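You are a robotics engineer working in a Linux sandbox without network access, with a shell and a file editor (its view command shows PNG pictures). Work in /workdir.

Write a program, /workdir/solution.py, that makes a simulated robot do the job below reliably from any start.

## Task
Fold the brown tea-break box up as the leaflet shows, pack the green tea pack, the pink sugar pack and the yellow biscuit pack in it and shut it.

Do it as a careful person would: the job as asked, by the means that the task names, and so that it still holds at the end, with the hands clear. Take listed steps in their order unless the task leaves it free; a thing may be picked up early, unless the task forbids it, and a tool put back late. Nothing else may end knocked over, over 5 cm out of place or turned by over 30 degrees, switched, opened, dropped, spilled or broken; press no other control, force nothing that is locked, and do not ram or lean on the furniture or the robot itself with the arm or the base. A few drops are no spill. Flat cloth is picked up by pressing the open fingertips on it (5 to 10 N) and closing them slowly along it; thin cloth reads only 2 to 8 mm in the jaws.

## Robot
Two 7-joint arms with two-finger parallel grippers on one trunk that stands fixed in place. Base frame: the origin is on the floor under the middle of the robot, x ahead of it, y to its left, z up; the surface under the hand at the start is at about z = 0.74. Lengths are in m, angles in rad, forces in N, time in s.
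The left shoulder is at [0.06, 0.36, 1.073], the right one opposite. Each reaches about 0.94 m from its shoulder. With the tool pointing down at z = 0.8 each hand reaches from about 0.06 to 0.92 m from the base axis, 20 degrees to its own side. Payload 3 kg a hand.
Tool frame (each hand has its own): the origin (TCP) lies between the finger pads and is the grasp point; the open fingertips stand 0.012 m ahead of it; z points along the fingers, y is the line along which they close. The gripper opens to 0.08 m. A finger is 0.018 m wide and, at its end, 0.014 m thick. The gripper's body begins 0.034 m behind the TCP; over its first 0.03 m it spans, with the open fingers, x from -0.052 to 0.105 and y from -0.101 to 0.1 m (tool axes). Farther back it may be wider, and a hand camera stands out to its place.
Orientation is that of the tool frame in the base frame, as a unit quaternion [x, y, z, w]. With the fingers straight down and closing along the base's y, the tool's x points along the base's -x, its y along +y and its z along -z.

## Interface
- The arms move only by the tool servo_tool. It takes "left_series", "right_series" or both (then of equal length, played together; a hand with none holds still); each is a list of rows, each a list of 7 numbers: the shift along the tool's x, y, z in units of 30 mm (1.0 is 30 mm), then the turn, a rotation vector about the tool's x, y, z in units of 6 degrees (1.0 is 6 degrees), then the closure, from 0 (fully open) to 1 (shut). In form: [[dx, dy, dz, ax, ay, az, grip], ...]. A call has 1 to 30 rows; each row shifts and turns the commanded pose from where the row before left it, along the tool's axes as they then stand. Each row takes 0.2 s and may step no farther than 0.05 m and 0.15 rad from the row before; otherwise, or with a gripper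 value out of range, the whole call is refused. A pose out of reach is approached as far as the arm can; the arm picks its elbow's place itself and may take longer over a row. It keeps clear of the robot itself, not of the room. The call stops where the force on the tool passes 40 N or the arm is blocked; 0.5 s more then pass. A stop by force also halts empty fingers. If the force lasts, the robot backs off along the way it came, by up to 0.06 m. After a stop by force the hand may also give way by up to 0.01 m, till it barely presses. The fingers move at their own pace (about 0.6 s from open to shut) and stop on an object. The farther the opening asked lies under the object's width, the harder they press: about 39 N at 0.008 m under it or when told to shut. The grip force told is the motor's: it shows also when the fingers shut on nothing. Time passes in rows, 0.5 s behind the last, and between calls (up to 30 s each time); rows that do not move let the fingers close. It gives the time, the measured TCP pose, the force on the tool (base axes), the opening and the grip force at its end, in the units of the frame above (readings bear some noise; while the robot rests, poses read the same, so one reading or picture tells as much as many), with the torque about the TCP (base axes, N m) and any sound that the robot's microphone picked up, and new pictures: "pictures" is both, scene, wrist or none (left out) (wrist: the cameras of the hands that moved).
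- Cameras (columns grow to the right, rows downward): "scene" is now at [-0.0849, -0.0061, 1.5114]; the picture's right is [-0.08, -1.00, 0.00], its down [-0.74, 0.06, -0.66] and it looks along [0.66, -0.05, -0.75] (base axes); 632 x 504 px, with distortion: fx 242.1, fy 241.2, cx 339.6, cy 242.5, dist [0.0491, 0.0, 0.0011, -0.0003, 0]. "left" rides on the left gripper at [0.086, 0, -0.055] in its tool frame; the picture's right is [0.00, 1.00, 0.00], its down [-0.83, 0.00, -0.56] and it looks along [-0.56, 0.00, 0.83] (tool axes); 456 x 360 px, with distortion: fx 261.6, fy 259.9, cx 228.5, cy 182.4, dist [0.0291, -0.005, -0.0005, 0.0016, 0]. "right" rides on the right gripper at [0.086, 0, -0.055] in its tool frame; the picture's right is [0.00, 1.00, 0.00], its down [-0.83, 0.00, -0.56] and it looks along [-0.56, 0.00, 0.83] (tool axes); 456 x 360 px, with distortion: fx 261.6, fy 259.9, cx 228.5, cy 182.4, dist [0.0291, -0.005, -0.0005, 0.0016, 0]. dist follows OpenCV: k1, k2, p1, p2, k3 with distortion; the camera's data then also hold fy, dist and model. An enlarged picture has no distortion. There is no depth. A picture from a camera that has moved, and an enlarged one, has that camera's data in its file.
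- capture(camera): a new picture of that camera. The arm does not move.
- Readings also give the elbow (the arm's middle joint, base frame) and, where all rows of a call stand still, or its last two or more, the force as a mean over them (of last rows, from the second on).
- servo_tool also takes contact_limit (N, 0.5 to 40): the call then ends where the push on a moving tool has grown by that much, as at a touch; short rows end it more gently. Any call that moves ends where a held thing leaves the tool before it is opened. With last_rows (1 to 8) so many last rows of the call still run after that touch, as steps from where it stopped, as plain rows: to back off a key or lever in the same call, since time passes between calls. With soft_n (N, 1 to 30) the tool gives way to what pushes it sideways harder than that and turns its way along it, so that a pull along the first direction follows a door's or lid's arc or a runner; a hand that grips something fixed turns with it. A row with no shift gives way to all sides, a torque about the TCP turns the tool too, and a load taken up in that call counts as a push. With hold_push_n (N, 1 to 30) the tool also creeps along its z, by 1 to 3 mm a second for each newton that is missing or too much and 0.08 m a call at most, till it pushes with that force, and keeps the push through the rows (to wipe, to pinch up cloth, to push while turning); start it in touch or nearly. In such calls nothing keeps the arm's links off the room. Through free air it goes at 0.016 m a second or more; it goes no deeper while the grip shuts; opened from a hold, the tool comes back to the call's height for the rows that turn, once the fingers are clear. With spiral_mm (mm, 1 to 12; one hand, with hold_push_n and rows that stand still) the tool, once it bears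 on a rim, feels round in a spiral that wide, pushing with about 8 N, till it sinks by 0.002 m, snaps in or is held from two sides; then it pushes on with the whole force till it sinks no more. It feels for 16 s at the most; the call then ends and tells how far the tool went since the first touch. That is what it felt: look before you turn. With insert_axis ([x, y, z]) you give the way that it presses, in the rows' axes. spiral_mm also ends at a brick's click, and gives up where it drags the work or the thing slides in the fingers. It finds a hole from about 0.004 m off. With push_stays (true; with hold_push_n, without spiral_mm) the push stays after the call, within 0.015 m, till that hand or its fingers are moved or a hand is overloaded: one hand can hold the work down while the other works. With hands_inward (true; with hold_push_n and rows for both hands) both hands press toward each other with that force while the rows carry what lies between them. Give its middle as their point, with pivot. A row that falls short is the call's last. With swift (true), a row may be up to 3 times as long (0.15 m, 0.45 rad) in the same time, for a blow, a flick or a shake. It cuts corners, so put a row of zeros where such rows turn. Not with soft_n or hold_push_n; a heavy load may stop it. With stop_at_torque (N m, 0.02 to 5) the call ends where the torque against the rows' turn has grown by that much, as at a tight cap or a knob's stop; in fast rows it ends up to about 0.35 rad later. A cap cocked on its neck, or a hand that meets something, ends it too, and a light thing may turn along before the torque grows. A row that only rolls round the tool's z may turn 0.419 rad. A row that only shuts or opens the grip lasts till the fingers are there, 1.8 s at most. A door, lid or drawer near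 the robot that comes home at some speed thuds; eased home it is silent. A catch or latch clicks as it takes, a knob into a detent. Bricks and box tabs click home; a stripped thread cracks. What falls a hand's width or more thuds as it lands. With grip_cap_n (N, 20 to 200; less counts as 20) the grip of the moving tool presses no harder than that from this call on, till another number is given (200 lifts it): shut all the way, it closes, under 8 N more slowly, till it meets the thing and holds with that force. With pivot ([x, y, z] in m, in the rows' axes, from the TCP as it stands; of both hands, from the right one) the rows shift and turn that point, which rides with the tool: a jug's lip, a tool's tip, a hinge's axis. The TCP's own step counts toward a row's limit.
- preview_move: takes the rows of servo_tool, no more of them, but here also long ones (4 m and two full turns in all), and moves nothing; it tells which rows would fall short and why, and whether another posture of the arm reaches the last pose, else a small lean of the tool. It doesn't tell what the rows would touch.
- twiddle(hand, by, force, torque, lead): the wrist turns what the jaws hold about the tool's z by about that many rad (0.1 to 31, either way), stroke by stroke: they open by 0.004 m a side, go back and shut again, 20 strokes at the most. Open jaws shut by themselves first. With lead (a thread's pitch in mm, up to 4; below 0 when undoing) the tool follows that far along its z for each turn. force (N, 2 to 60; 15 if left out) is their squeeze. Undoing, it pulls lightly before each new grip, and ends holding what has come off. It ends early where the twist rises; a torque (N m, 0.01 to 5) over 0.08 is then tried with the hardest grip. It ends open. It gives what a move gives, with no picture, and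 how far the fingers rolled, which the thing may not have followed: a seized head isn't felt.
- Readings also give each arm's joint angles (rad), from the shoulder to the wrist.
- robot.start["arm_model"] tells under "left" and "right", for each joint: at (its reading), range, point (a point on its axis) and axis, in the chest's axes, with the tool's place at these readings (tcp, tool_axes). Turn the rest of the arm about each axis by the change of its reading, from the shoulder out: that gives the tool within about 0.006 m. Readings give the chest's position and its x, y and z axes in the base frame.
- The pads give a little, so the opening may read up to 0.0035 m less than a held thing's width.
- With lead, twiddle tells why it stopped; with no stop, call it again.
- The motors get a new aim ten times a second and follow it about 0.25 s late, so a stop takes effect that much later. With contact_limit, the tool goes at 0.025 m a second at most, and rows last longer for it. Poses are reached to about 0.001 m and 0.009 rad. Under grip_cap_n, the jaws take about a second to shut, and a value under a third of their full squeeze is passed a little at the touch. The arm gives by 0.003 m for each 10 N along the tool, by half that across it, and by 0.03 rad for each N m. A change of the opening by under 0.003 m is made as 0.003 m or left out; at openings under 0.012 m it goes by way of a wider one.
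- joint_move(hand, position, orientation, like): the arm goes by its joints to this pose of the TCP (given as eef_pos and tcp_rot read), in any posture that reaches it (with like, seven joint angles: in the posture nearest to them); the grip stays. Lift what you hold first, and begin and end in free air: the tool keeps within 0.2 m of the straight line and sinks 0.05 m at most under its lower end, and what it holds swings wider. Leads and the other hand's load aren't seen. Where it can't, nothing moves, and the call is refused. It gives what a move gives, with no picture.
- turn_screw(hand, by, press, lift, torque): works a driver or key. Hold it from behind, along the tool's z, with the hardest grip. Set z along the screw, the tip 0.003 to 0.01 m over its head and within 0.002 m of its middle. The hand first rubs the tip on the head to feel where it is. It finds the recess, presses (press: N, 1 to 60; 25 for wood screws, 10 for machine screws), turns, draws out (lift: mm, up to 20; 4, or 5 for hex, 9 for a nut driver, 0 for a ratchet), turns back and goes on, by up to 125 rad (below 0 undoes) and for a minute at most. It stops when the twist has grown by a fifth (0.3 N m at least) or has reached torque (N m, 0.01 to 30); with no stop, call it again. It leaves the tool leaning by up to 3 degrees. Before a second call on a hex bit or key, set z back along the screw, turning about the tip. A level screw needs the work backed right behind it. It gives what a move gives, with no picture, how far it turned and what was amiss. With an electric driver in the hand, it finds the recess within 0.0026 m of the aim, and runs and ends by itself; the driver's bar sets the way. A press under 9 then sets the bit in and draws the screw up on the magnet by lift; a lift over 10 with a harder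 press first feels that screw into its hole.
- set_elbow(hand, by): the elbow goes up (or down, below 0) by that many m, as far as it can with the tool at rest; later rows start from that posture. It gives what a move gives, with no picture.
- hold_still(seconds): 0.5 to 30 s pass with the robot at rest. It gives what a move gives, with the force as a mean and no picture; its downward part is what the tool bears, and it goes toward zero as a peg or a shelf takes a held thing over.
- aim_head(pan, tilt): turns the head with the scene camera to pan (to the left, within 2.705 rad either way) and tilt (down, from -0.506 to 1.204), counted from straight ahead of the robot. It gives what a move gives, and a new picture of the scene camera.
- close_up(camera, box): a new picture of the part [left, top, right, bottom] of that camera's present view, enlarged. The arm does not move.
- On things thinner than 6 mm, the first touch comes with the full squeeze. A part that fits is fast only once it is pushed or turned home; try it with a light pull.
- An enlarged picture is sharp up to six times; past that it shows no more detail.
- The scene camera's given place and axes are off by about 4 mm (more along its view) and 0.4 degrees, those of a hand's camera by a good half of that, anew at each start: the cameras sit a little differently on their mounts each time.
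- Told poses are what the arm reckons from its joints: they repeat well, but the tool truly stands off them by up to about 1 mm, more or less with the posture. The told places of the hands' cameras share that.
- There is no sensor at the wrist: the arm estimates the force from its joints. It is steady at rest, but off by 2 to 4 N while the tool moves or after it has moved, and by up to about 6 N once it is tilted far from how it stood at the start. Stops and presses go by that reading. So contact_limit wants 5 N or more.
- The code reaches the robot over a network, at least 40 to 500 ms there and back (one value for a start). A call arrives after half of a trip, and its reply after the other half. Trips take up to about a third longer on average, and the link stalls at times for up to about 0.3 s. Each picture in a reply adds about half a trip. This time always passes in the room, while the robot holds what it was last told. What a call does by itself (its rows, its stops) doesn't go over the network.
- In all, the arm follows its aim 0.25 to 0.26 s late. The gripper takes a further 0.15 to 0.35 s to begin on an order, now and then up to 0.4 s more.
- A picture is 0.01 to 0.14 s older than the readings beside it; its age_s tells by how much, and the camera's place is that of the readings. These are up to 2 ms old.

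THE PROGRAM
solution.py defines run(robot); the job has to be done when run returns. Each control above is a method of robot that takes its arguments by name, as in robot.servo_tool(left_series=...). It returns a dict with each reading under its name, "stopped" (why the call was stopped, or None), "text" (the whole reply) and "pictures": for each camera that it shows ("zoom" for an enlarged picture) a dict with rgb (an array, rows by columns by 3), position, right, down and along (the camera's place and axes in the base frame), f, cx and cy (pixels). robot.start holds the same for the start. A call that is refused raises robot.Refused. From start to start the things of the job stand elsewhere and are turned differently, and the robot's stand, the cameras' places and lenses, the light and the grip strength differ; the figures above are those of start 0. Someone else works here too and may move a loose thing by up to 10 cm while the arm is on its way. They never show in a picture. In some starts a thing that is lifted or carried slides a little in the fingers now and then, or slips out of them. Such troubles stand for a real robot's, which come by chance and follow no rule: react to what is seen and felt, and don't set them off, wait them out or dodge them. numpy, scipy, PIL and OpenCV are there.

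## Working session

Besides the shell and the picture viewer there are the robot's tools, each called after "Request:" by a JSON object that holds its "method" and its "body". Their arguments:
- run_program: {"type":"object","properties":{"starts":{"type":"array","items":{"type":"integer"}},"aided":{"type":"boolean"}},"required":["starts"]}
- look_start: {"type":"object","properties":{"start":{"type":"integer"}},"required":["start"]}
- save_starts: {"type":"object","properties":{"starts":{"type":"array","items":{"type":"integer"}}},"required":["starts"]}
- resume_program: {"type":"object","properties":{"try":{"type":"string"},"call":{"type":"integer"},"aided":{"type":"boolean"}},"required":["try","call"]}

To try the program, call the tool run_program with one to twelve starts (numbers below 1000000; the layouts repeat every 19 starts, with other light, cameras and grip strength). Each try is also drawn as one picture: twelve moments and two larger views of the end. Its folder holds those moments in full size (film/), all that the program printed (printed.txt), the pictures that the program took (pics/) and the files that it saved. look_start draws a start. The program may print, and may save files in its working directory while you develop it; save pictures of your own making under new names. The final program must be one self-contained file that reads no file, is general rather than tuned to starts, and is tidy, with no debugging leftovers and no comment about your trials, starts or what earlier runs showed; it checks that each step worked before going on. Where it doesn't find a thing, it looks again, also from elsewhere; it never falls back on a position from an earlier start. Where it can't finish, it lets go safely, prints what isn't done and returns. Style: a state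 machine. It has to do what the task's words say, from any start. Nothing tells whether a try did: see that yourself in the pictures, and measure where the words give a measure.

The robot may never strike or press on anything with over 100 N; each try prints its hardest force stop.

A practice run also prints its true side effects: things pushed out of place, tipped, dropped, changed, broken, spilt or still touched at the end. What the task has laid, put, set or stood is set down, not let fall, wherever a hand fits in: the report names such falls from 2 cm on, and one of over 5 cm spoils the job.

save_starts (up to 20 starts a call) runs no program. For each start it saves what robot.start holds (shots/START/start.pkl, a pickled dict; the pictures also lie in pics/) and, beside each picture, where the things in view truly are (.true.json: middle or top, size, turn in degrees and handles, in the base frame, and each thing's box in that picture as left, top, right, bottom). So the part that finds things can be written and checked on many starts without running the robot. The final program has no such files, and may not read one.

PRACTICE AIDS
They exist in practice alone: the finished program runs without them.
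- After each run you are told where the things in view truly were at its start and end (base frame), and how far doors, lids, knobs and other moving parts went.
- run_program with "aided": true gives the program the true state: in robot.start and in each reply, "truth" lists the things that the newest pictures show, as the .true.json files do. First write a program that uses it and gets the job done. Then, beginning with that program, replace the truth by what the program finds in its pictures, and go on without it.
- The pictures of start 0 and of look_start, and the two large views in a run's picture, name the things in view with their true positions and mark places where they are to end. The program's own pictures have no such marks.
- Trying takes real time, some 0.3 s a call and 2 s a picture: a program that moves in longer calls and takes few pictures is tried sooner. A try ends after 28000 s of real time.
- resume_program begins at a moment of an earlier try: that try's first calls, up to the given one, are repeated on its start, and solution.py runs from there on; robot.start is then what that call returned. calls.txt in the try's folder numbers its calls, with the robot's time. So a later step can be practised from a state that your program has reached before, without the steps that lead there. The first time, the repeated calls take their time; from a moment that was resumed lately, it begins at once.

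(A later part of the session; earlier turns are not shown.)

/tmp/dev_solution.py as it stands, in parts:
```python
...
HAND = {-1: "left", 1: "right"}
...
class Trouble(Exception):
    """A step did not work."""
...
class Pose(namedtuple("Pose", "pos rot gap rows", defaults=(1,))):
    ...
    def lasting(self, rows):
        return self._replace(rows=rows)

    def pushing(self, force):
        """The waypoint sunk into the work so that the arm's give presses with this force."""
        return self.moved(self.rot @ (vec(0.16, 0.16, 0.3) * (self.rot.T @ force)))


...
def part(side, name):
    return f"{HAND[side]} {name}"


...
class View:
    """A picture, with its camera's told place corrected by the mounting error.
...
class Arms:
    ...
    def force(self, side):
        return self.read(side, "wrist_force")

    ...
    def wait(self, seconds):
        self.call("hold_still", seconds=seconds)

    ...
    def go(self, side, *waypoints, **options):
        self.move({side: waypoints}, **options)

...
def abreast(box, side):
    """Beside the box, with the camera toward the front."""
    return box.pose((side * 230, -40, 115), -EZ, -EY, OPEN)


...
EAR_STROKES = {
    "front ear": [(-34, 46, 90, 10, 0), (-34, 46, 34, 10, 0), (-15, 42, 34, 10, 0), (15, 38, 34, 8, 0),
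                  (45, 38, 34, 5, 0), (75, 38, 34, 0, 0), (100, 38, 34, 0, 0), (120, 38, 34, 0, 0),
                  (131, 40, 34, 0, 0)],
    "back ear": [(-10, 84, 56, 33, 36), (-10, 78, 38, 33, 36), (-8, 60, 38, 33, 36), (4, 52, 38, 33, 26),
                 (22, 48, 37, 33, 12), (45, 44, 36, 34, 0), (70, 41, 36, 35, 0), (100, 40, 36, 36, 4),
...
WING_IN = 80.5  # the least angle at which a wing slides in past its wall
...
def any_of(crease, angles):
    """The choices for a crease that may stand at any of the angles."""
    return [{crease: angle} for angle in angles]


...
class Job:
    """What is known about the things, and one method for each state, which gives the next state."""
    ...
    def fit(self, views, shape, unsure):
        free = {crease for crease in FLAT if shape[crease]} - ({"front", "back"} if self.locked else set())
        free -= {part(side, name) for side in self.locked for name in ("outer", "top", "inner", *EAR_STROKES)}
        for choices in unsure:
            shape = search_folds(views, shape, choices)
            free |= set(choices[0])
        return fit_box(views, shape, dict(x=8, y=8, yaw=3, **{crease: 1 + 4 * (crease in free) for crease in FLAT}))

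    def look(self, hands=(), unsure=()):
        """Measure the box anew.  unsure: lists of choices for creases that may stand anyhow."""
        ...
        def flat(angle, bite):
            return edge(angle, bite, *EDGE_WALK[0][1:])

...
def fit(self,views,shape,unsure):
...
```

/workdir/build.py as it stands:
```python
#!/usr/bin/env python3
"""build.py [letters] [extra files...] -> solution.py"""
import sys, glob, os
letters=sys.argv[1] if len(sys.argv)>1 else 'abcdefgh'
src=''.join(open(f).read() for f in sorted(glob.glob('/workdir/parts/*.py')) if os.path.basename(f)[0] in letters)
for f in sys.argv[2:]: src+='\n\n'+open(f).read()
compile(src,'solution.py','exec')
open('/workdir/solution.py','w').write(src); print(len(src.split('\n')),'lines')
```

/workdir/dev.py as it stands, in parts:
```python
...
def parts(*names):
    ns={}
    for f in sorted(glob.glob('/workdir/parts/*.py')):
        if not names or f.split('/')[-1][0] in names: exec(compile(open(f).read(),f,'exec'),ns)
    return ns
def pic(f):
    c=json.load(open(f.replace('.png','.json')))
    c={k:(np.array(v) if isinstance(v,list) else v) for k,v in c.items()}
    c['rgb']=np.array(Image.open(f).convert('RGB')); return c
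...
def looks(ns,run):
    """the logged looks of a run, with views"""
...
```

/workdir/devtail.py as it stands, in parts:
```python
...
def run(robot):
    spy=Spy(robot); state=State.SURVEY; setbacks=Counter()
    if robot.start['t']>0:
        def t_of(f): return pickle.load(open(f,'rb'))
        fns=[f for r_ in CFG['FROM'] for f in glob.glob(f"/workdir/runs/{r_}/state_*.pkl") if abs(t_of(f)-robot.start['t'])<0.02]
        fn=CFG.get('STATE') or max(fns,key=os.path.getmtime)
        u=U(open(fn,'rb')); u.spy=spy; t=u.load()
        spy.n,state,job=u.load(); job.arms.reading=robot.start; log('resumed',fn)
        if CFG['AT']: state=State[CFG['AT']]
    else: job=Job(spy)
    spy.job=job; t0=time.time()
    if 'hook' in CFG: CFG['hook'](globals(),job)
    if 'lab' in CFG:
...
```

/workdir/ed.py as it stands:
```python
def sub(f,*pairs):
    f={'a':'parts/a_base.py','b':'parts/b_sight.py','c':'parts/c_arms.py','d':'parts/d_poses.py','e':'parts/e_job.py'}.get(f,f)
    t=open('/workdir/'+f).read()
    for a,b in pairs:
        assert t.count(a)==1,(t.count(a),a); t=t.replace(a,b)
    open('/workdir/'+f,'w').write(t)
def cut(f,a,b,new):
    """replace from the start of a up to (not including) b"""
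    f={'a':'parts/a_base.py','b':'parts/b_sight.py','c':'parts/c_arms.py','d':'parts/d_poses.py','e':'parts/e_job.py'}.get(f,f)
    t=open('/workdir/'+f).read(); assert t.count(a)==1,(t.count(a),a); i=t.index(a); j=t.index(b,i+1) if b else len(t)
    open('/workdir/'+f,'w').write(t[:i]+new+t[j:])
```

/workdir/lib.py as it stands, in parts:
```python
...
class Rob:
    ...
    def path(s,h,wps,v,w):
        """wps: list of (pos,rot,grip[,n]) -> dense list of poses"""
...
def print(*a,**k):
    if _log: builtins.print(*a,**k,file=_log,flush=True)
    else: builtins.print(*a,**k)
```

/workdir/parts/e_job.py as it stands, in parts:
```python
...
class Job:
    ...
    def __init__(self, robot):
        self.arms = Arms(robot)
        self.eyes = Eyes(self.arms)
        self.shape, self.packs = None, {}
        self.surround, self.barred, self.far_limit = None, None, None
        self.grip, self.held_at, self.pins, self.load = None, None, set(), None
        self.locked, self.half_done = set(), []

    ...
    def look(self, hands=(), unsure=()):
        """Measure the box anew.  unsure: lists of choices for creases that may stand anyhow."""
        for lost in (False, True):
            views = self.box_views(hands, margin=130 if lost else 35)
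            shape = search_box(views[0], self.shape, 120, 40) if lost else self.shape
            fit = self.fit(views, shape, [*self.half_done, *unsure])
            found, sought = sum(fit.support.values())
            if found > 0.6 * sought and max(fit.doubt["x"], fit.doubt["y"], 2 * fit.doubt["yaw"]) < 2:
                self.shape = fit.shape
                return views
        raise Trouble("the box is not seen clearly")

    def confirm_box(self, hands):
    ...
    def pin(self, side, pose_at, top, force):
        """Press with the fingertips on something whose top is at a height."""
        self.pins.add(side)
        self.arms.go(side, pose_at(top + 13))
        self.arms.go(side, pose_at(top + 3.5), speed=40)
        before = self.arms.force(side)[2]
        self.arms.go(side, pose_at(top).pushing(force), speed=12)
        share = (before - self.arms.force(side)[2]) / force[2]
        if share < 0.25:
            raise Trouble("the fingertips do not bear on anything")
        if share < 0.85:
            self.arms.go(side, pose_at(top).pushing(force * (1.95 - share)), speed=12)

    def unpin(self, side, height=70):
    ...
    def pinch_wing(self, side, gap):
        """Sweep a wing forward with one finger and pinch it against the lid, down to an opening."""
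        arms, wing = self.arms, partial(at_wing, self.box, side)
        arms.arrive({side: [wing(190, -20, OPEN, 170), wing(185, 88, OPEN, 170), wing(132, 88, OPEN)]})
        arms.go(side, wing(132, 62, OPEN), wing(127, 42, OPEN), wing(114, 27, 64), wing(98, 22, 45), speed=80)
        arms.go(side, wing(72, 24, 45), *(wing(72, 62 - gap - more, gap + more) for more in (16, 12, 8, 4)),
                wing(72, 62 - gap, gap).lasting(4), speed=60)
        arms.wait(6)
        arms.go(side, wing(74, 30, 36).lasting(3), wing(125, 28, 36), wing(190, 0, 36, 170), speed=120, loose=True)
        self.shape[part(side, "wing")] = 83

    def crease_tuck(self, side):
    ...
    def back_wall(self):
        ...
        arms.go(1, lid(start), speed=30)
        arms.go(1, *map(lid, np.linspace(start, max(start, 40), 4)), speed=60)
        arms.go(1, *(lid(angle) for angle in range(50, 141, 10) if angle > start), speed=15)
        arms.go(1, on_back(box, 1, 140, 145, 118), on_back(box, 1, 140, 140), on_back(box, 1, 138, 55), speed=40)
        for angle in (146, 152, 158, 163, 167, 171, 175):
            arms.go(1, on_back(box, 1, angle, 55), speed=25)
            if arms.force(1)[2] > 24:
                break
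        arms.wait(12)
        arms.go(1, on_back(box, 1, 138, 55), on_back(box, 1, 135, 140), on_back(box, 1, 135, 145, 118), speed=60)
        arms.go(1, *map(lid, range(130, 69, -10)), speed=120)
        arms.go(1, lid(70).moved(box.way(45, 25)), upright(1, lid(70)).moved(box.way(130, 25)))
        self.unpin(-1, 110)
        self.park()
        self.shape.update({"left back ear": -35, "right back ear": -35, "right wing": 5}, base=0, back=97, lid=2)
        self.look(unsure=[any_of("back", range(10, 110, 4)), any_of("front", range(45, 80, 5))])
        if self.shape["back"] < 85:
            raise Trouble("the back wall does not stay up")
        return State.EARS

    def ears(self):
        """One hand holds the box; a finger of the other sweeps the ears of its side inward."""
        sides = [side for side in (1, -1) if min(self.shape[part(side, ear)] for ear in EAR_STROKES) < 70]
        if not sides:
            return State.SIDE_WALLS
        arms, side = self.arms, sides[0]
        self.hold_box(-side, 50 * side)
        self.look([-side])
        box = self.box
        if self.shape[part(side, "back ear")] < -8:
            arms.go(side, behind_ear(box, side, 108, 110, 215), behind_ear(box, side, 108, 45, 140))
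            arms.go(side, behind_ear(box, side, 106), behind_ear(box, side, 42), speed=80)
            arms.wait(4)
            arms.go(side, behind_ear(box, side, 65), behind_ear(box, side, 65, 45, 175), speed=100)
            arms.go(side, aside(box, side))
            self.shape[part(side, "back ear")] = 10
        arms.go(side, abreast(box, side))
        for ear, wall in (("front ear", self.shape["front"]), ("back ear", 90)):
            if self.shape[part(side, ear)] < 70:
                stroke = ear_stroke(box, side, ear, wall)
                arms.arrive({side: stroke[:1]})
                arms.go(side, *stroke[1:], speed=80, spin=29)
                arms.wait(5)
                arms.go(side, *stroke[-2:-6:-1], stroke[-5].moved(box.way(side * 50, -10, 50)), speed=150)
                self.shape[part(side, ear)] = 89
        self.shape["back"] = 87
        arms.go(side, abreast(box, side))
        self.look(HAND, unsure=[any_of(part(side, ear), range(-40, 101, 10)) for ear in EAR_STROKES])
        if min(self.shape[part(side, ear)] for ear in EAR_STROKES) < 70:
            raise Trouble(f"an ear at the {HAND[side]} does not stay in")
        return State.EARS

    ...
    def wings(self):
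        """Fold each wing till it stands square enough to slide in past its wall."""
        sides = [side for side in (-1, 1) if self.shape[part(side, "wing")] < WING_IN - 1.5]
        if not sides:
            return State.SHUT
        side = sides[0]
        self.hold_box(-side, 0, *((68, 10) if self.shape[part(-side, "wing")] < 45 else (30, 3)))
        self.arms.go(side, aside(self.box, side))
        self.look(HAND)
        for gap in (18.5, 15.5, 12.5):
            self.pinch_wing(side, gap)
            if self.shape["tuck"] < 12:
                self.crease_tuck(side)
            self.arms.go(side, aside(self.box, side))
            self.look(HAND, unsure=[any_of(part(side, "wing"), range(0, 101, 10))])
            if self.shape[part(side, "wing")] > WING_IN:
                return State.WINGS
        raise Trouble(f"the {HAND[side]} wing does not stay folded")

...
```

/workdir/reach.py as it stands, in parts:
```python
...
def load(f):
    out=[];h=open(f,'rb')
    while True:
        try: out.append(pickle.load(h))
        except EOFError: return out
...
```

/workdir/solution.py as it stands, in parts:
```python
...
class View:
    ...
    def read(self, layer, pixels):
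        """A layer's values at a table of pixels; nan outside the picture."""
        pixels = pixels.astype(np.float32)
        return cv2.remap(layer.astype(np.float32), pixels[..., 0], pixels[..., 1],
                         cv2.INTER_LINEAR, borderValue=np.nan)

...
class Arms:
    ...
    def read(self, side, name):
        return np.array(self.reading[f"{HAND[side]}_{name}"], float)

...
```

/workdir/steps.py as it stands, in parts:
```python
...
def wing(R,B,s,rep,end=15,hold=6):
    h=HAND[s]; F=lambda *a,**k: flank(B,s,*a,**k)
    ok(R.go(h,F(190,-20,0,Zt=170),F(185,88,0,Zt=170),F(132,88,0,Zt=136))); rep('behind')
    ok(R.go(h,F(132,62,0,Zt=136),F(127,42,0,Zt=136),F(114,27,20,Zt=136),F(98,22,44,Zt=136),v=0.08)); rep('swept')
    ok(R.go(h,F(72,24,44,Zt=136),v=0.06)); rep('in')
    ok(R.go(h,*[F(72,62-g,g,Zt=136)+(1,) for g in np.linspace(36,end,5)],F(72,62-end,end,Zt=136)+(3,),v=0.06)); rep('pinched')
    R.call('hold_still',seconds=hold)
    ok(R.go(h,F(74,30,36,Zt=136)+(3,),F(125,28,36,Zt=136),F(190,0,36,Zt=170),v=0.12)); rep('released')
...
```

```bash
cd /workdir && cat > /tmp/e.py <<'E'
from ed import sub,cut
sub('e',
('''        self.shape, self.packs = None, {}
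''','''        self.shape, self.support, self.packs = None, None, {}
'''),
('''                self.shape = fit.shape
                return views
        raise Trouble("the box is not seen clearly")
''','''                self.shape, self.support = fit.shape, fit.support
                return views
        raise Trouble("the box is not seen clearly")

    def measure_folds(self, creases):
        """The least angle at which some flaps stay; one whose edges are not seen there counts as flat."""
        self.look(HAND, unsure=[any_of(crease, range(-60, 101, 10)) for crease in creases])
        for crease in creases:
            found, sought = self.support[crease]
            if found < 0.7 * max(sought, 80):
                self.shape[crease] = 0
        return min(self.shape[crease] for crease in creases)
'''),
('''        before = self.arms.force(side)[2]
        self.arms.go(side, pose_at(top).pushing(force), speed=12)
        share = (before - self.arms.force(side)[2]) / force[2]
        if share < 0.25:
            raise Trouble("the fingertips do not bear on anything")
        if share < 0.85:
            self.arms.go(side, pose_at(top).pushing(force * (1.95 - share)), speed=12)
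''','''        before, sink = self.arms.force(side)[2], 1.0
        for _ in range(3):
            self.arms.go(side, pose_at(top).pushing(force * sink), speed=12)
            share = (before - self.arms.force(side)[2]) / force[2]
            if share < 0.25:
                raise Trouble("the fingertips do not bear on anything")
            if 0.8 < share < 1.05:
                return
            sink += 0.93 - share
'''),
('''                wing(72, 62 - gap, gap).lasting(4), speed=60)
''','''                wing(72, 62 - gap, gap).lasting(4), speed=60, loose=True)
'''),
('''        self.shape[part(side, "wing")] = 83
''',''),
('''        if self.shape[part(side, "back ear")] < -8:
''','''        if self.shape[part(side, "back ear")] < 5:
'''),
('''            self.shape[part(side, "back ear")] = 10
''',''),
('''                self.shape[part(side, ear)] = 89
        self.shape["back"] = 87
        arms.go(side, abreast(box, side))
        self.look(HAND, unsure=[any_of(part(side, ear), range(-40, 101, 10)) for ear in EAR_STROKES])
        if min(self.shape[part(side, ear)] for ear in EAR_STROKES) < 70:
''','''        self.shape["back"] = 87
        arms.go(side, abreast(box, side))
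        if self.measure_folds([part(side, ear) for ear in EAR_STROKES]) < 70:
'''),
('''            self.look(HAND, unsure=[any_of(part(side, "wing"), range(0, 101, 10))])
            if self.shape[part(side, "wing")] > WING_IN:
''','''            if self.measure_folds([part(side, "wing")]) > WING_IN:
'''),
('''        self.shape.update({"left back ear": -35, "right back ear": -35, "right wing": 5}, base=0, back=97, lid=2)
''','''        self.shape.update({"right wing": 5}, base=0, back=97, lid=2)
'''),
('''        arms.wait(12)
''','''        arms.wait(12)
        self.shape.update({part(side, "back ear"): -35 for side in HAND})  # the base has bent them back
'''),
)
E
python3 /tmp/e.py && cat > x/foldcheck.py <<'E'
import sys; sys.path.insert(0,'/workdir')
from dev import *
from multiprocessing import Pool
ns=parts(); globals().update(ns)
def one(run):
    out=[]
    try: Ls=looks(ns,run)
    except Exception as e: return []
    for L in Ls:
        if not L['where'].startswith(('ears','wings')) or not L['unsure'] or not list(L['unsure'][-1][0])[0].endswith(('ear','wing')): continue
        vs=L['views'](); job=Job.__new__(Job); job.locked=set() if L['where'][0]=='e' else {-1,1}; job.half_done=[]
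        ks=[list(ch[0])[0] for ch in L['unsure']]
        job.shape={**L['prior'],**{k:-40 if 'back' in k else 0 for k in ks}}; job.box_views=lambda *a,**k:vs
        m=job.measure_folds(ks)
        out.append(max(abs(job.shape[k]-L['fit'][k]) for k in ks))
    return run,np.round(out,1)
runs=[d.split('/')[-1] for p in('090','094','105') for d in sorted(glob.glob(f'/workdir/runs/{p}_*'))]
with Pool(2) as p:
    for o in p.map(one,runs): print(o)
# the missed ear
d='/workdir/runs/103_start140/pics/'
mounts=pickle.load(open('/tmp/m140.pkl','rb'))
L=[l for l in looks(ns,'105_start140') if 'ears' in l['where'] and len(l['pics'])==3][0]
def V(n,balls):
    f=glob.glob(d+f'{n:03d}_*.png')[0]; k=f.split('_')[-1][:-4]
    return View({'zoom':'scene'}.get(k,k),pic(f),mounts,balls)
vs=[V(n,b) for n,b in zip((194,195,196),L['balls'])]
for dy in(0,1,2,3):
  for back in (85,87,90):
    job=Job.__new__(Job); job.locked=set(); job.half_done=[]; job.box_views=lambda *a,**k:vs
    job.shape=dict(L['prior'],**{'left back ear':0,'right wing':0,'lid':0,'right back ear':0,'right front ear':0},y=47.8+dy,back=back)
    job.measure_folds(['right front ear','right back ear']); print(dy,back,[round(job.shape[k]) for k in('right front ear','right back ear','back')],job.support['right back ear'])
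E
python3 x/foldcheck.py
```

```text
('090_start19', array([0., 0., 0., 0.]))
('090_start20', array([0., 0., 0., 0.]))
('090_start22', array([0., 0., 0., 0.]))
('090_start25', array([0., 0., 0., 0.]))
('090_start26', array([0., 0., 0., 0.]))
('090_start27', array([0., 0., 0., 0.]))
('090_start28', array([0., 0., 0., 0.]))
('090_start30', array([0., 0., 0., 0.]))
('090_start31', array([0., 0., 0., 0.]))
('090_start33', array([], dtype=float64))
('090_start34', array([0., 0., 0., 0.]))
('090_start37', array([0., 0., 0., 0.]))
('094_start39', array([0., 0., 0., 0.]))
('094_start40', array([0., 0., 0., 0.]))
[]
('094_start42', array([0., 0., 0., 0.]))
('094_start43', array([0., 0., 0., 0.]))
('094_start48', array([0., 0., 0., 0.]))
('094_start49', array([0., 0., 0., 0.]))
('094_start50', array([0., 0., 0., 0.]))
('094_start51', array([0., 0., 0., 0.]))
('094_start52', array([0., 0., 0., 0.]))
('094_start54', array([0., 0., 0., 0.]))
('094_start55', array([0., 0., 0., 0.]))
('105_start140', array([0., 0., 0., 0.]))
('105_start141', array([0., 0., 0., 0.]))
0 85 [90, -42, 93] [60. 60.]
0 87 [90, -42, 93] [60. 60.]
0 90 [90, -42, 93] [60. 60.]
1 85 [90, -42, 93] [60. 60.]
1 87 [90, -42, 93] [60. 60.]
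1 90 [90, -42, 93] [60. 60.]
2 85 [90, -42, 93] [60. 60.]
2 87 [90, -42, 93] [60. 60.]
2 90 [90, -42, 93] [60. 60.]
3 85 [90, -42, 93] [60. 60.]
3 87 [90, -42, 93] [60. 60.]
3 90 [90, -42, 93] [60. 60.]
```

```bash
cd /workdir; ls runs/105_start140/*.pkl runs/105_start141/*.pkl | xargs -n1 basename | tr '\n' ' '; grep -n 'BACK_WALL' runs/105_start14*/log.txt; cat > cfg.py <<'E'
RETRY=4
FROM=['105_start140']
def hook(ns,job):
    Arms,Stopped,where,log=ns['Arms'],ns['Stopped'],ns['where'],ns['log']
    wait=Arms.wait; go=Arms.go; st={'armed':0}
    def w(self,s):
        wait(self,s)
        if s==12: st['armed']+=1
    def g(self,side,*p,**k):
        go(self,side,*p,**k)
        if st['armed']==1:
            st['armed']=5; log('INJECT'); raise Stopped('injected')
    Arms.wait=w; Arms.go=g
E
./build.py abcde devtail.py; grep -n "close_up" runs/105_start140/calls.txt | sed -n 8,16p
```

```text
looks.pkl state_0000_SURVEY.pkl state_0015_CLEAR_TABLE.pkl state_0031_CLEAR_TABLE.pkl state_0059_FRONT_WALL.pkl state_0104_PLACE_BLANK.pkl state_0119_PLACE_BLANK.pkl state_0120_BACK_WALL.pkl state_0151_EARS.pkl state_0182_EARS.pkl state_0218_EARS.pkl state_0218_SIDE_WALLS.pkl state_0245_SIDE_WALLS.pkl state_0292_SIDE_WALLS.pkl state_0298_PACK.pkl state_0310_PACK.pkl state_0328_PACK.pkl state_0348_PACK.pkl state_0368_PACK.pkl state_0371_WINGS.pkl state_0403_WINGS.pkl state_0432_SHUT.pkl state_0432_WINGS.pkl trace.pkl looks.pkl state_0000_SURVEY.pkl state_0015_CLEAR_TABLE.pkl state_0029_FRONT_WALL.pkl state_0072_PLACE_BLANK.pkl state_0087_PLACE_BLANK.pkl state_0102_PLACE_BLANK.pkl state_0103_BACK_WALL.pkl state_0135_EARS.pkl state_0166_EARS.pkl state_0202_EARS.pkl state_0202_SIDE_WALLS.pkl state_0232_SIDE_WALLS.pkl state_0272_SIDE_WALLS.pkl state_0278_PACK.pkl state_0301_PACK.pkl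 state_0321_PACK.pkl state_0346_PACK.pkl state_0350_WINGS.pkl state_0382_WINGS.pkl state_0411_SHUT.pkl state_0411_WINGS.pkl trace.pkl runs/105_start140/log.txt:20:[120] t=182 BACK_WALL (elbow 0.00, Fmax 0)
runs/105_start141/log.txt:17:[103] t=150 BACK_WALL (elbow 0.00, Fmax 0)
2010 lines
60:60 90.2 s close_up
63:63 94.4 s close_up
104:104 160.1 s close_up
105:105 160.7 s close_up
108:108 165.2 s close_up
120:120 182.5 s close_up
121:121 183.2 s close_up
123:123 187.3 s close_up
151:151 260.2 s close_up
```

Request:
{"method": "resume_program", "body": {"try": "105_start140", "call": 120, "aided": true}}

```text
start 140: the program crashed; ended at 183 s after 0 calls; force stops 0; side effects: none; picture: runs/113_start140/film.png
truly, at the start (base frame, m): brown tea-break box middle [0.403, -0.091, 0.741], turned -91.0 degrees; green tea pack middle [0.505, 0.258, 0.749], turned 9.0 degrees; brown tea-break box inside top [0.407, -0.091, 0.743], turned -91.0 degrees; pink sugar pack middle [0.535, -0.33, 0.748], turned -87.0 degrees; yellow biscuit pack middle [0.377, -0.51, 0.749], turned -22.0 degrees; brown tea-break box left back ear middle [0.494, 0.034, 0.741], turned to 0.0 degrees (shut 90.0, open 0.0); brown tea-break box left lid wing middle [0.585, 0.022, 0.741], turned to 0.0 degrees (shut 90.0, open 0.0); brown tea-break box left inner wall middle [0.406, 0.113, 0.741], turned to 0.0 degrees (shut 90.0, open 0.0); brown tea-break box left wall top middle [0.405, 0.079, 0.741], turned to 0.0 degrees (shut 90.0, open 0.0); brown tea-break box left outer wall middle [0.405, 0.044, 0.741], turned to -0.0 degrees (shut 90.0, open 0.0); brown tea-break box back wall middle [0.494, -0.092, 0.741], turned to -0.0 degrees (shut 90.0, open 0.0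); brown tea-break box lid middle [0.583, -0.094, 0.741], turned to -0.0 degrees (shut 90.0, open 0.0); brown tea-break box left front ear middle [0.316, 0.036, 0.741], turned to -0.0 degrees (shut 90.0, open 0.0); brown tea-break box tuck flap middle [0.668, -0.095, 0.741], turned to -0.0 degrees (shut 90.0, open 0.0); brown tea-break box right inner wall middle [0.401, -0.295, 0.741], turned to 0.0 degrees (shut 90.0, open 0.0); box leaflet middle [0.808, -0.053, 0.873], turned -87.0 degrees
truly, at the end (base frame, m): brown tea-break box middle [0.367, -0.001, 0.75], turned -90.0 degrees; green tea pack middle [0.618, 0.26, 0.749], turned 8.0 degrees; brown tea-break box inside top [0.371, -0.001, 0.751], turned -90.0 degrees; pink sugar pack middle [0.54, -0.361, 0.748], turned -88.0 degrees; yellow biscuit pack middle [0.377, -0.51, 0.749], turned -22.0 degrees; cup sign middle [0.566, 0.415, 0.795], turned -90.0 degrees; thumb nut middle [0.475, 0.42, 0.747], turned -90.0 degrees; thumb nut middle [0.475, 0.5, 0.747], turned -90.0 degrees; strainer middle [0.565, 0.515, 0.752], turned -90.0 degrees; drain funnel middle [0.665, 0.415, 0.778], turned -90.0 degrees; drain bottle middle [0.665, 0.515, 0.8], turned -90.0 degrees; brown tea-break box right inner wall middle [0.368, -0.205, 0.75], turned to -0.0 degrees (shut 90.0, open 0.0); brown tea-break box left inner wall middle [0.366, 0.203, 0.75], turned to -0.0 degrees (shut 90.0, open 0.0); brown tea-break box right wall top middle [0.368, -0.171, 0.75], turned to -0.0 degrees (shut 90.0, open 0.0); brown tea-break box left wall top middle [0.366, 0.169, 0.75], turned to -0.0 degrees (shut 90.0, open 0.0); brown tea-break box right outer wall middle [0.367, -0.136, 0.75], turned to 0.2 degrees (shut 90.0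, open 0.0)
truly, parts that move: brown tea-break box left back ear turns from 90 (shut) to 0 (open) degrees: 0 at the start, 0 to 0.1 on the way, 0.1 at the end; brown tea-break box left lid wing turns from 90 (shut) to 0 (open) degrees: 0 at the start, 0 to 0.1 on the way, 0.1 at the end; brown tea-break box left inner wall turns from 90 (shut) to 0 (open) degrees: 0 at the start, 0 to 0 on the way, -0 at the end; brown tea-break box left wall top turns from 90 (shut) to 0 (open) degrees: 0 at the start, 0 to 0 on the way, -0 at the end; brown tea-break box left outer wall turns from 90 (shut) to 0 (open) degrees: -0 at the start, -0 to 2.3 on the way, 0.2 at the end; brown tea-break box back wall turns from 90 (shut) to 0 (open) degrees: -0 at the start, -0 to 27 on the way, 8.2 at the end; brown tea-break box lid turns from 90 (shut) to 0 (open) degrees: -0 at the start, -0.3 to 1 on the way, -0.3 at the end; brown tea-break box left front ear turns from 90 (shut) to 0 (open) degrees: -0 at the start, -0 to -0 on the way, -0 at the end
Traceback (most recent call last):
  File "solution.py", line 1982, in run
    fn=CFG.get('STATE') or max(fns,key=os.path.getmtime)
                           ~~~^^^^^^^^^^^^^^^^^^^^^^^^^^
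ValueError: max() iterable argument is empty
```

```bash
cd /workdir && echo "STATE='/workdir/runs/105_start140/state_0120_BACK_WALL.pkl'" >> cfg.py; sed -i 's/^        fns=\[f for r_/        fns=[f for r_/' devtail.py; cat sum.sh
```

```text
#!/bin/bash
# sum.sh run : troubles and ends
for d in /workdir/runs/$1_*; do echo "== $(basename $d)"; grep -h "TROUBLE\|END\|stopped\|  truth" $d/log.txt | cut -c1-${2:-190}; grep -h . $d/printed.txt | head -5 | cut -c1-150; done
```

Request:
{"method": "resume_program", "body": {"try": "105_start140", "call": 120, "aided": true}}

```text
start 140: the program ran to its end; ended at 828 s after 351 calls; force stops 0; side effects: none; picture: runs/114_start140/film.png
truly, at the start (base frame, m): brown tea-break box middle [0.403, -0.091, 0.741], turned -91.0 degrees; green tea pack middle [0.505, 0.258, 0.749], turned 9.0 degrees; brown tea-break box inside top [0.407, -0.091, 0.743], turned -91.0 degrees; pink sugar pack middle [0.535, -0.33, 0.748], turned -87.0 degrees; yellow biscuit pack middle [0.377, -0.51, 0.749], turned -22.0 degrees; brown tea-break box left back ear middle [0.494, 0.034, 0.741], turned to 0.0 degrees (shut 90.0, open 0.0); brown tea-break box left lid wing middle [0.585, 0.022, 0.741], turned to 0.0 degrees (shut 90.0, open 0.0); brown tea-break box left inner wall middle [0.406, 0.113, 0.741], turned to 0.0 degrees (shut 90.0, open 0.0); brown tea-break box left wall top middle [0.405, 0.079, 0.741], turned to 0.0 degrees (shut 90.0, open 0.0); brown tea-break box left outer wall middle [0.405, 0.044, 0.741], turned to -0.0 degrees (shut 90.0, open 0.0); brown tea-break box back wall middle [0.494, -0.092, 0.741], turned to -0.0 degrees (shut 90.0, open 0.0); brown tea-break box lid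 middle [0.583, -0.094, 0.741], turned to -0.0 degrees (shut 90.0, open 0.0); brown tea-break box left front ear middle [0.316, 0.036, 0.741], turned to -0.0 degrees (shut 90.0, open 0.0); brown tea-break box tuck flap middle [0.668, -0.095, 0.741], turned to -0.0 degrees (shut 90.0, open 0.0); brown tea-break box right inner wall middle [0.401, -0.295, 0.741], turned to 0.0 degrees (shut 90.0, open 0.0); box leaflet middle [0.808, -0.053, 0.873], turned -87.0 degrees
truly, at the end (base frame, m): brown tea-break box middle [0.482, 0.0, 0.741], turned -91.0 degrees; cup sign middle [0.566, 0.415, 0.795], turned -90.0 degrees; thumb nut middle [0.475, 0.42, 0.747], turned -90.0 degrees; thumb nut middle [0.475, 0.5, 0.747], turned -90.0 degrees; strainer middle [0.565, 0.515, 0.752], turned -90.0 degrees; drain funnel middle [0.665, 0.415, 0.778], turned -90.0 degrees; drain bottle middle [0.665, 0.515, 0.8], turned -90.0 degrees; brown tea-break box left wall top middle [0.483, 0.101, 0.805], turned to 81.4 degrees (shut 90.0, open 0.0); brown tea-break box right wall top middle [0.481, -0.1, 0.805], turned to 83.9 degrees (shut 90.0, open 0.0); brown tea-break box left outer wall middle [0.483, 0.104, 0.773], turned to 89.6 degrees (shut 90.0, open 0.0); brown tea-break box right outer wall middle [0.481, -0.103, 0.773], turned to 89.6 degrees (shut 90.0, open 0.0); brown tea-break box left front ear middle [0.45, 0.101, 0.772], turned to 89.5 degrees (shut 90.0, open 0.0); brown tea-break box left inner wall middle [0.483, 0.097, 0.775], turned to 97.8 degrees (shut 90.0, open 0.0); brown tea-break box right inner wall middle [0.481, -0.096, 0.774], turned to 95.5 degrees (shut 90.0, open 0.0); brown tea-break box left lid wing middle [0.484, 0.093, 0.779], turned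 to 89.1 degrees (shut 90.0, open 0.0); brown tea-break box right lid wing middle [0.482, -0.092, 0.779], turned to 89.1 degrees (shut 90.0, open 0.0)
truly, parts that move: brown tea-break box left back ear turns from 90 (shut) to 0 (open) degrees: 0 at the start, -70 to 142.5 on the way, 89.5 at the end; brown tea-break box left lid wing turns from 90 (shut) to 0 (open) degrees: 0 at the start, 0 to 142.5 on the way, 89.1 at the end; brown tea-break box left inner wall turns from 90 (shut) to 0 (open) degrees: 0 at the start, 0 to 110 on the way, 97.8 at the end; brown tea-break box left wall top turns from 90 (shut) to 0 (open) degrees: 0 at the start, -0.6 to 98.1 on the way, 81.4 at the end; brown tea-break box left outer wall turns from 90 (shut) to 0 (open) degrees: -0 at the start, -1.6 to 90.4 on the way, 89.6 at the end; brown tea-break box back wall turns from 90 (shut) to 0 (open) degrees: -0 at the start, -0 to 159.7 on the way, 90.8 at the end; brown tea-break box lid turns from 90 (shut) to 0 (open) degrees: -0 at the start, -26.6 to 91.5 on the way, 91.5 at the end; brown tea-break box left front ear turns from 90 (shut) to 0 (open) degrees: -0 at the start, -0 to 157.7 on the way, 89.5 at the end
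```

```bash
cd /workdir; ./sum.sh 114; grep -n "EARS" -A4 runs/114_start140/log.txt | cut -c1-200 | head -30; grep 'pin:' runs/114_start140/moves.txt | grep -v unpin | cut -c1-90
```

```text
== 114_start140
  [144] TROUBLE Stopped injected @ step:1858 back_wall:1708
    truth F=61 B=132 lBe=-39 rBe=-39 (361,-1,-91,0)
  [309] TROUBLE Moved the fingers came down on the pink pack @ step:1858 pack:1786 pick:1505
    truth F=90 B=89 lO=90 lT=81 lI=98 lBe=90 lFe=90 rO=90 rT=84 rI=96 rBe=90 rFe=90 (489,1,-90,0)
[471] t=828 END DONE real 1177 (elbow -0.35, Fmax 22)
10:[155] t=259 EARS (elbow 0.00, Fmax 0)
11-  [156] look 1500/1576 d0.4,0.2,0.1 (361,-0,-91) err(-0.0,0.7,0.0) F=61 B=99 lBe=-40 rBe=-40
12-  [159] look 952/1024 d0.6,0.4,0.2 (362,0,-91) err(0.9,1.2,-0.3) F=61/61 B=99/98 lBe=-40/-39 rBe=-40
13-  [168] look 1208/1468 d0.5,0.3,0.2 (490,48,-90) err(0.1,-0.1,0.1) F=80/80 B=93/91 lBe=-40/-39 rBe=-40
14-  [186] look 1436/1700 d0.5,0.3,0.2 (493,50,-89) err(-0.1,-0.4,0.1) F=78/79 B=86/85 lBe=-40/-39 rBe=83 rFe=89/90
15:[186] t=323 EARS (elbow -0.35, Fmax 18)
16-  [192] look 2104/2192 d0.4,0.2,0.1 (490,49,-90) err(0.2,0.7,0.3) F=69/70 B=87 lBe=-39 rBe=82 rFe=88
17-  [195] look 1632/1636 d0.3,0.3,0.1 (490,49,-90) err(0.3,0.5,0.3) F=69/70 B=87/86 L=-3/0 lBe=-39 rBe=82/82 rFe=89/90
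18-  [204] look 1396/1560 d0.3,0.3,0.1 (489,-50,-90) err(0.2,0.3,-0.4) F=80/80 B=89/87 L=-3/0 lBe=-39 rO=-3/0 rBe=82/82 rFe=87/90
19-  [222] look 1672/1824 d0.3,0.3,0.1 (493,-51,-92) err(-0.0,0.8,0.1) F=78/79 B=87/86 lBe=83 lFe=88/92 rO=-4/0 rBe=81/82 rFe=86/90
20:[222] t=400 EARS (elbow -0.35, Fmax 17)
21-[222] t=400 SIDE_WALLS (elbow 0.00, Fmax 0)
22-  [226] look 1656/1804 d0.3,0.3,0.1 (493,-51,-92) err(-0.0,-0.0,0.2) F=78/79 B=86/86 lBe=83 lFe=87/92 rO=-6/0 rBe=82/82 rFe=86/90
23-   [253] heard click, click
24-[258] t=457 SIDE_WALLS (elbow -0.31, Fmax 21)
   [126] Lback_wall:1692>pin:1206 l(-196.4,-0.4,19.5) F(2,2,2) g79.9 j2.7,1.5,0.1,-2.5 e0.
   [127] Lback_wall:1692>pin:1207 l(-196.5,-0.3,9.4) F(1,2,-1) g79.9 j2.7,1.6,0.1,-2.6 e0.
   [128] Lback_wall:1692>pin:1210 l(-195.8,-0.7,4.8) F(3,0,33) g79.9 j2.7,1.6,0.1,-2.6 e0.
   [129] Lback_wall:1692>pin:1210 l(-195.8,-0.7,4.9) F(2,0,25) g79.9 j2.7,1.6,0.1,-2.6 e0.
   [445] Lshut:1847>pin:1206 l(-55.7,-60.1,77.0) F(1,2,0) g59.9 j2.5,-1.1,0.4,1.5 e0.34
   [446] Lshut:1847>pin:1207 l(-55.2,-60.0,66.9) F(0,-1,-2) g59.9 j2.5,-1.1,0.4,1.6 e0.34
   [447] Lshut:1847>pin:1210 l(-55.1,-59.4,64.0) F(-1,-0,19) g59.6 j2.4,-1.1,0.4,1.6 e0.34
```

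View /workdir/runs/114_start140/film.png

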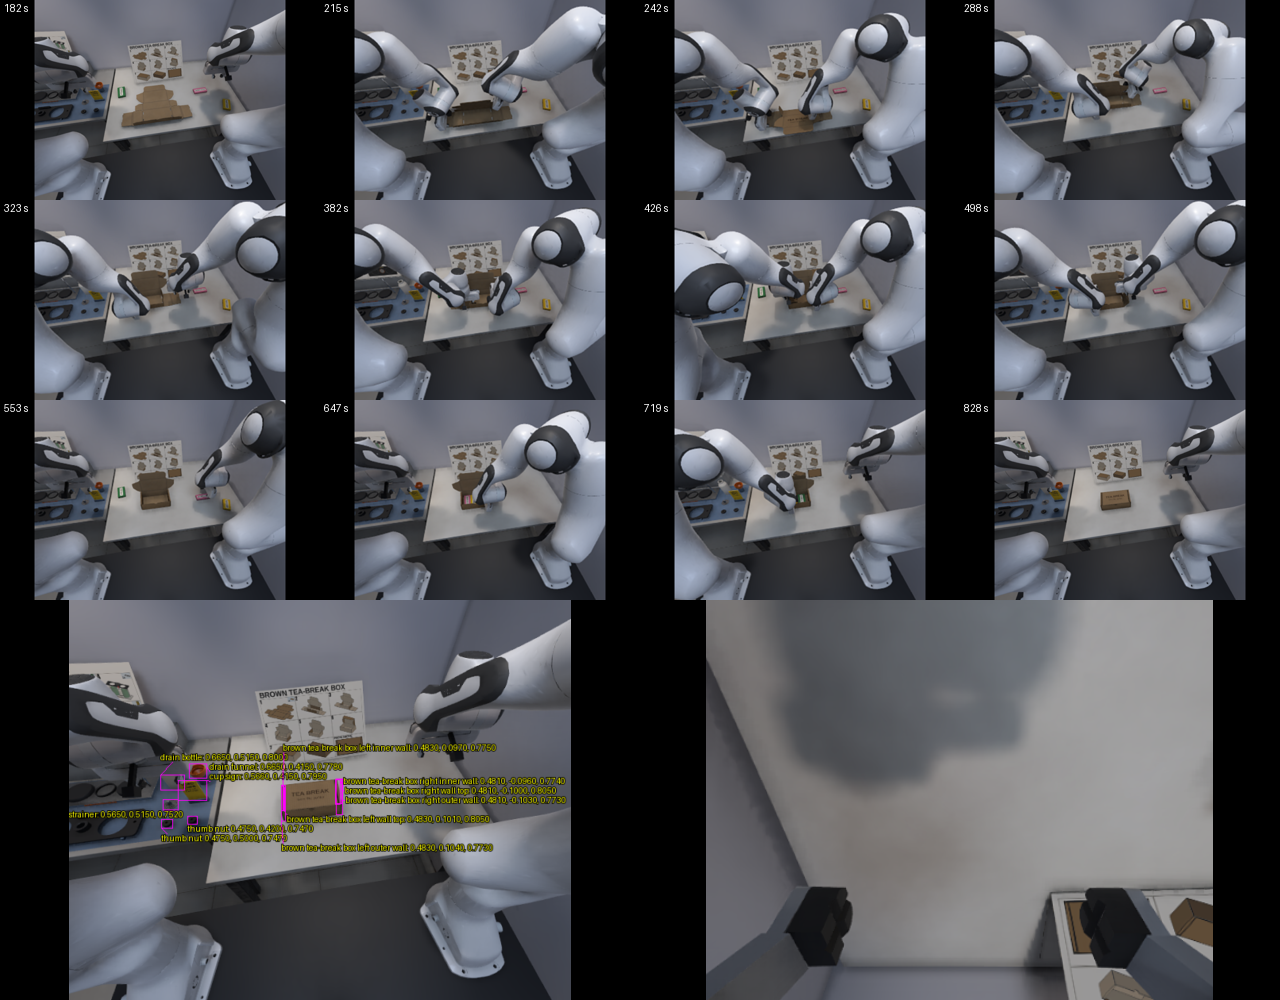

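```bash
cd /workdir && printf 'RETRY=4\nFROM=[]\n' > cfg.py && ./build.py abcde && cp solution.py versions/v3.py && python3 - <<'E'
import ast,re,collections
src=open('/workdir/solution.py').read(); t=ast.parse(src)
print('longest',max(map(len,src.splitlines())))
names=collections.Counter(re.findall(r'[A-Za-z_][A-Za-z_0-9]*',src))
defs=[n.name for n in ast.walk(t) if isinstance(n,(ast.FunctionDef,ast.ClassDef))]
defs+=[x.id for n in t.body if isinstance(n,ast.Assign) for tg in n.targets for x in ast.walk(tg) if isinstance(x,ast.Name)]
defs+=[a.asname or a.name for n in t.body if isinstance(n,(ast.Import,ast.ImportFrom)) for a in n.names]
print('once only:',[d for d in defs if names[d]==1])
print([l for l in src.splitlines() if re.search(r'open\(|pickle|truth|print\(',l)])
E
```

```text
1884 lines
longest 120
once only: ['survey', 'clear_table', 'front_wall', 'place_blank', 'back_wall', 'side_walls']
['            print(f"Trying to {state.value}: {trouble}.")', '        print("The box is folded, packed and shut.")', '        print("Not done:", "; ".join(left.value for left in states[states.index(state):-1]))']
```

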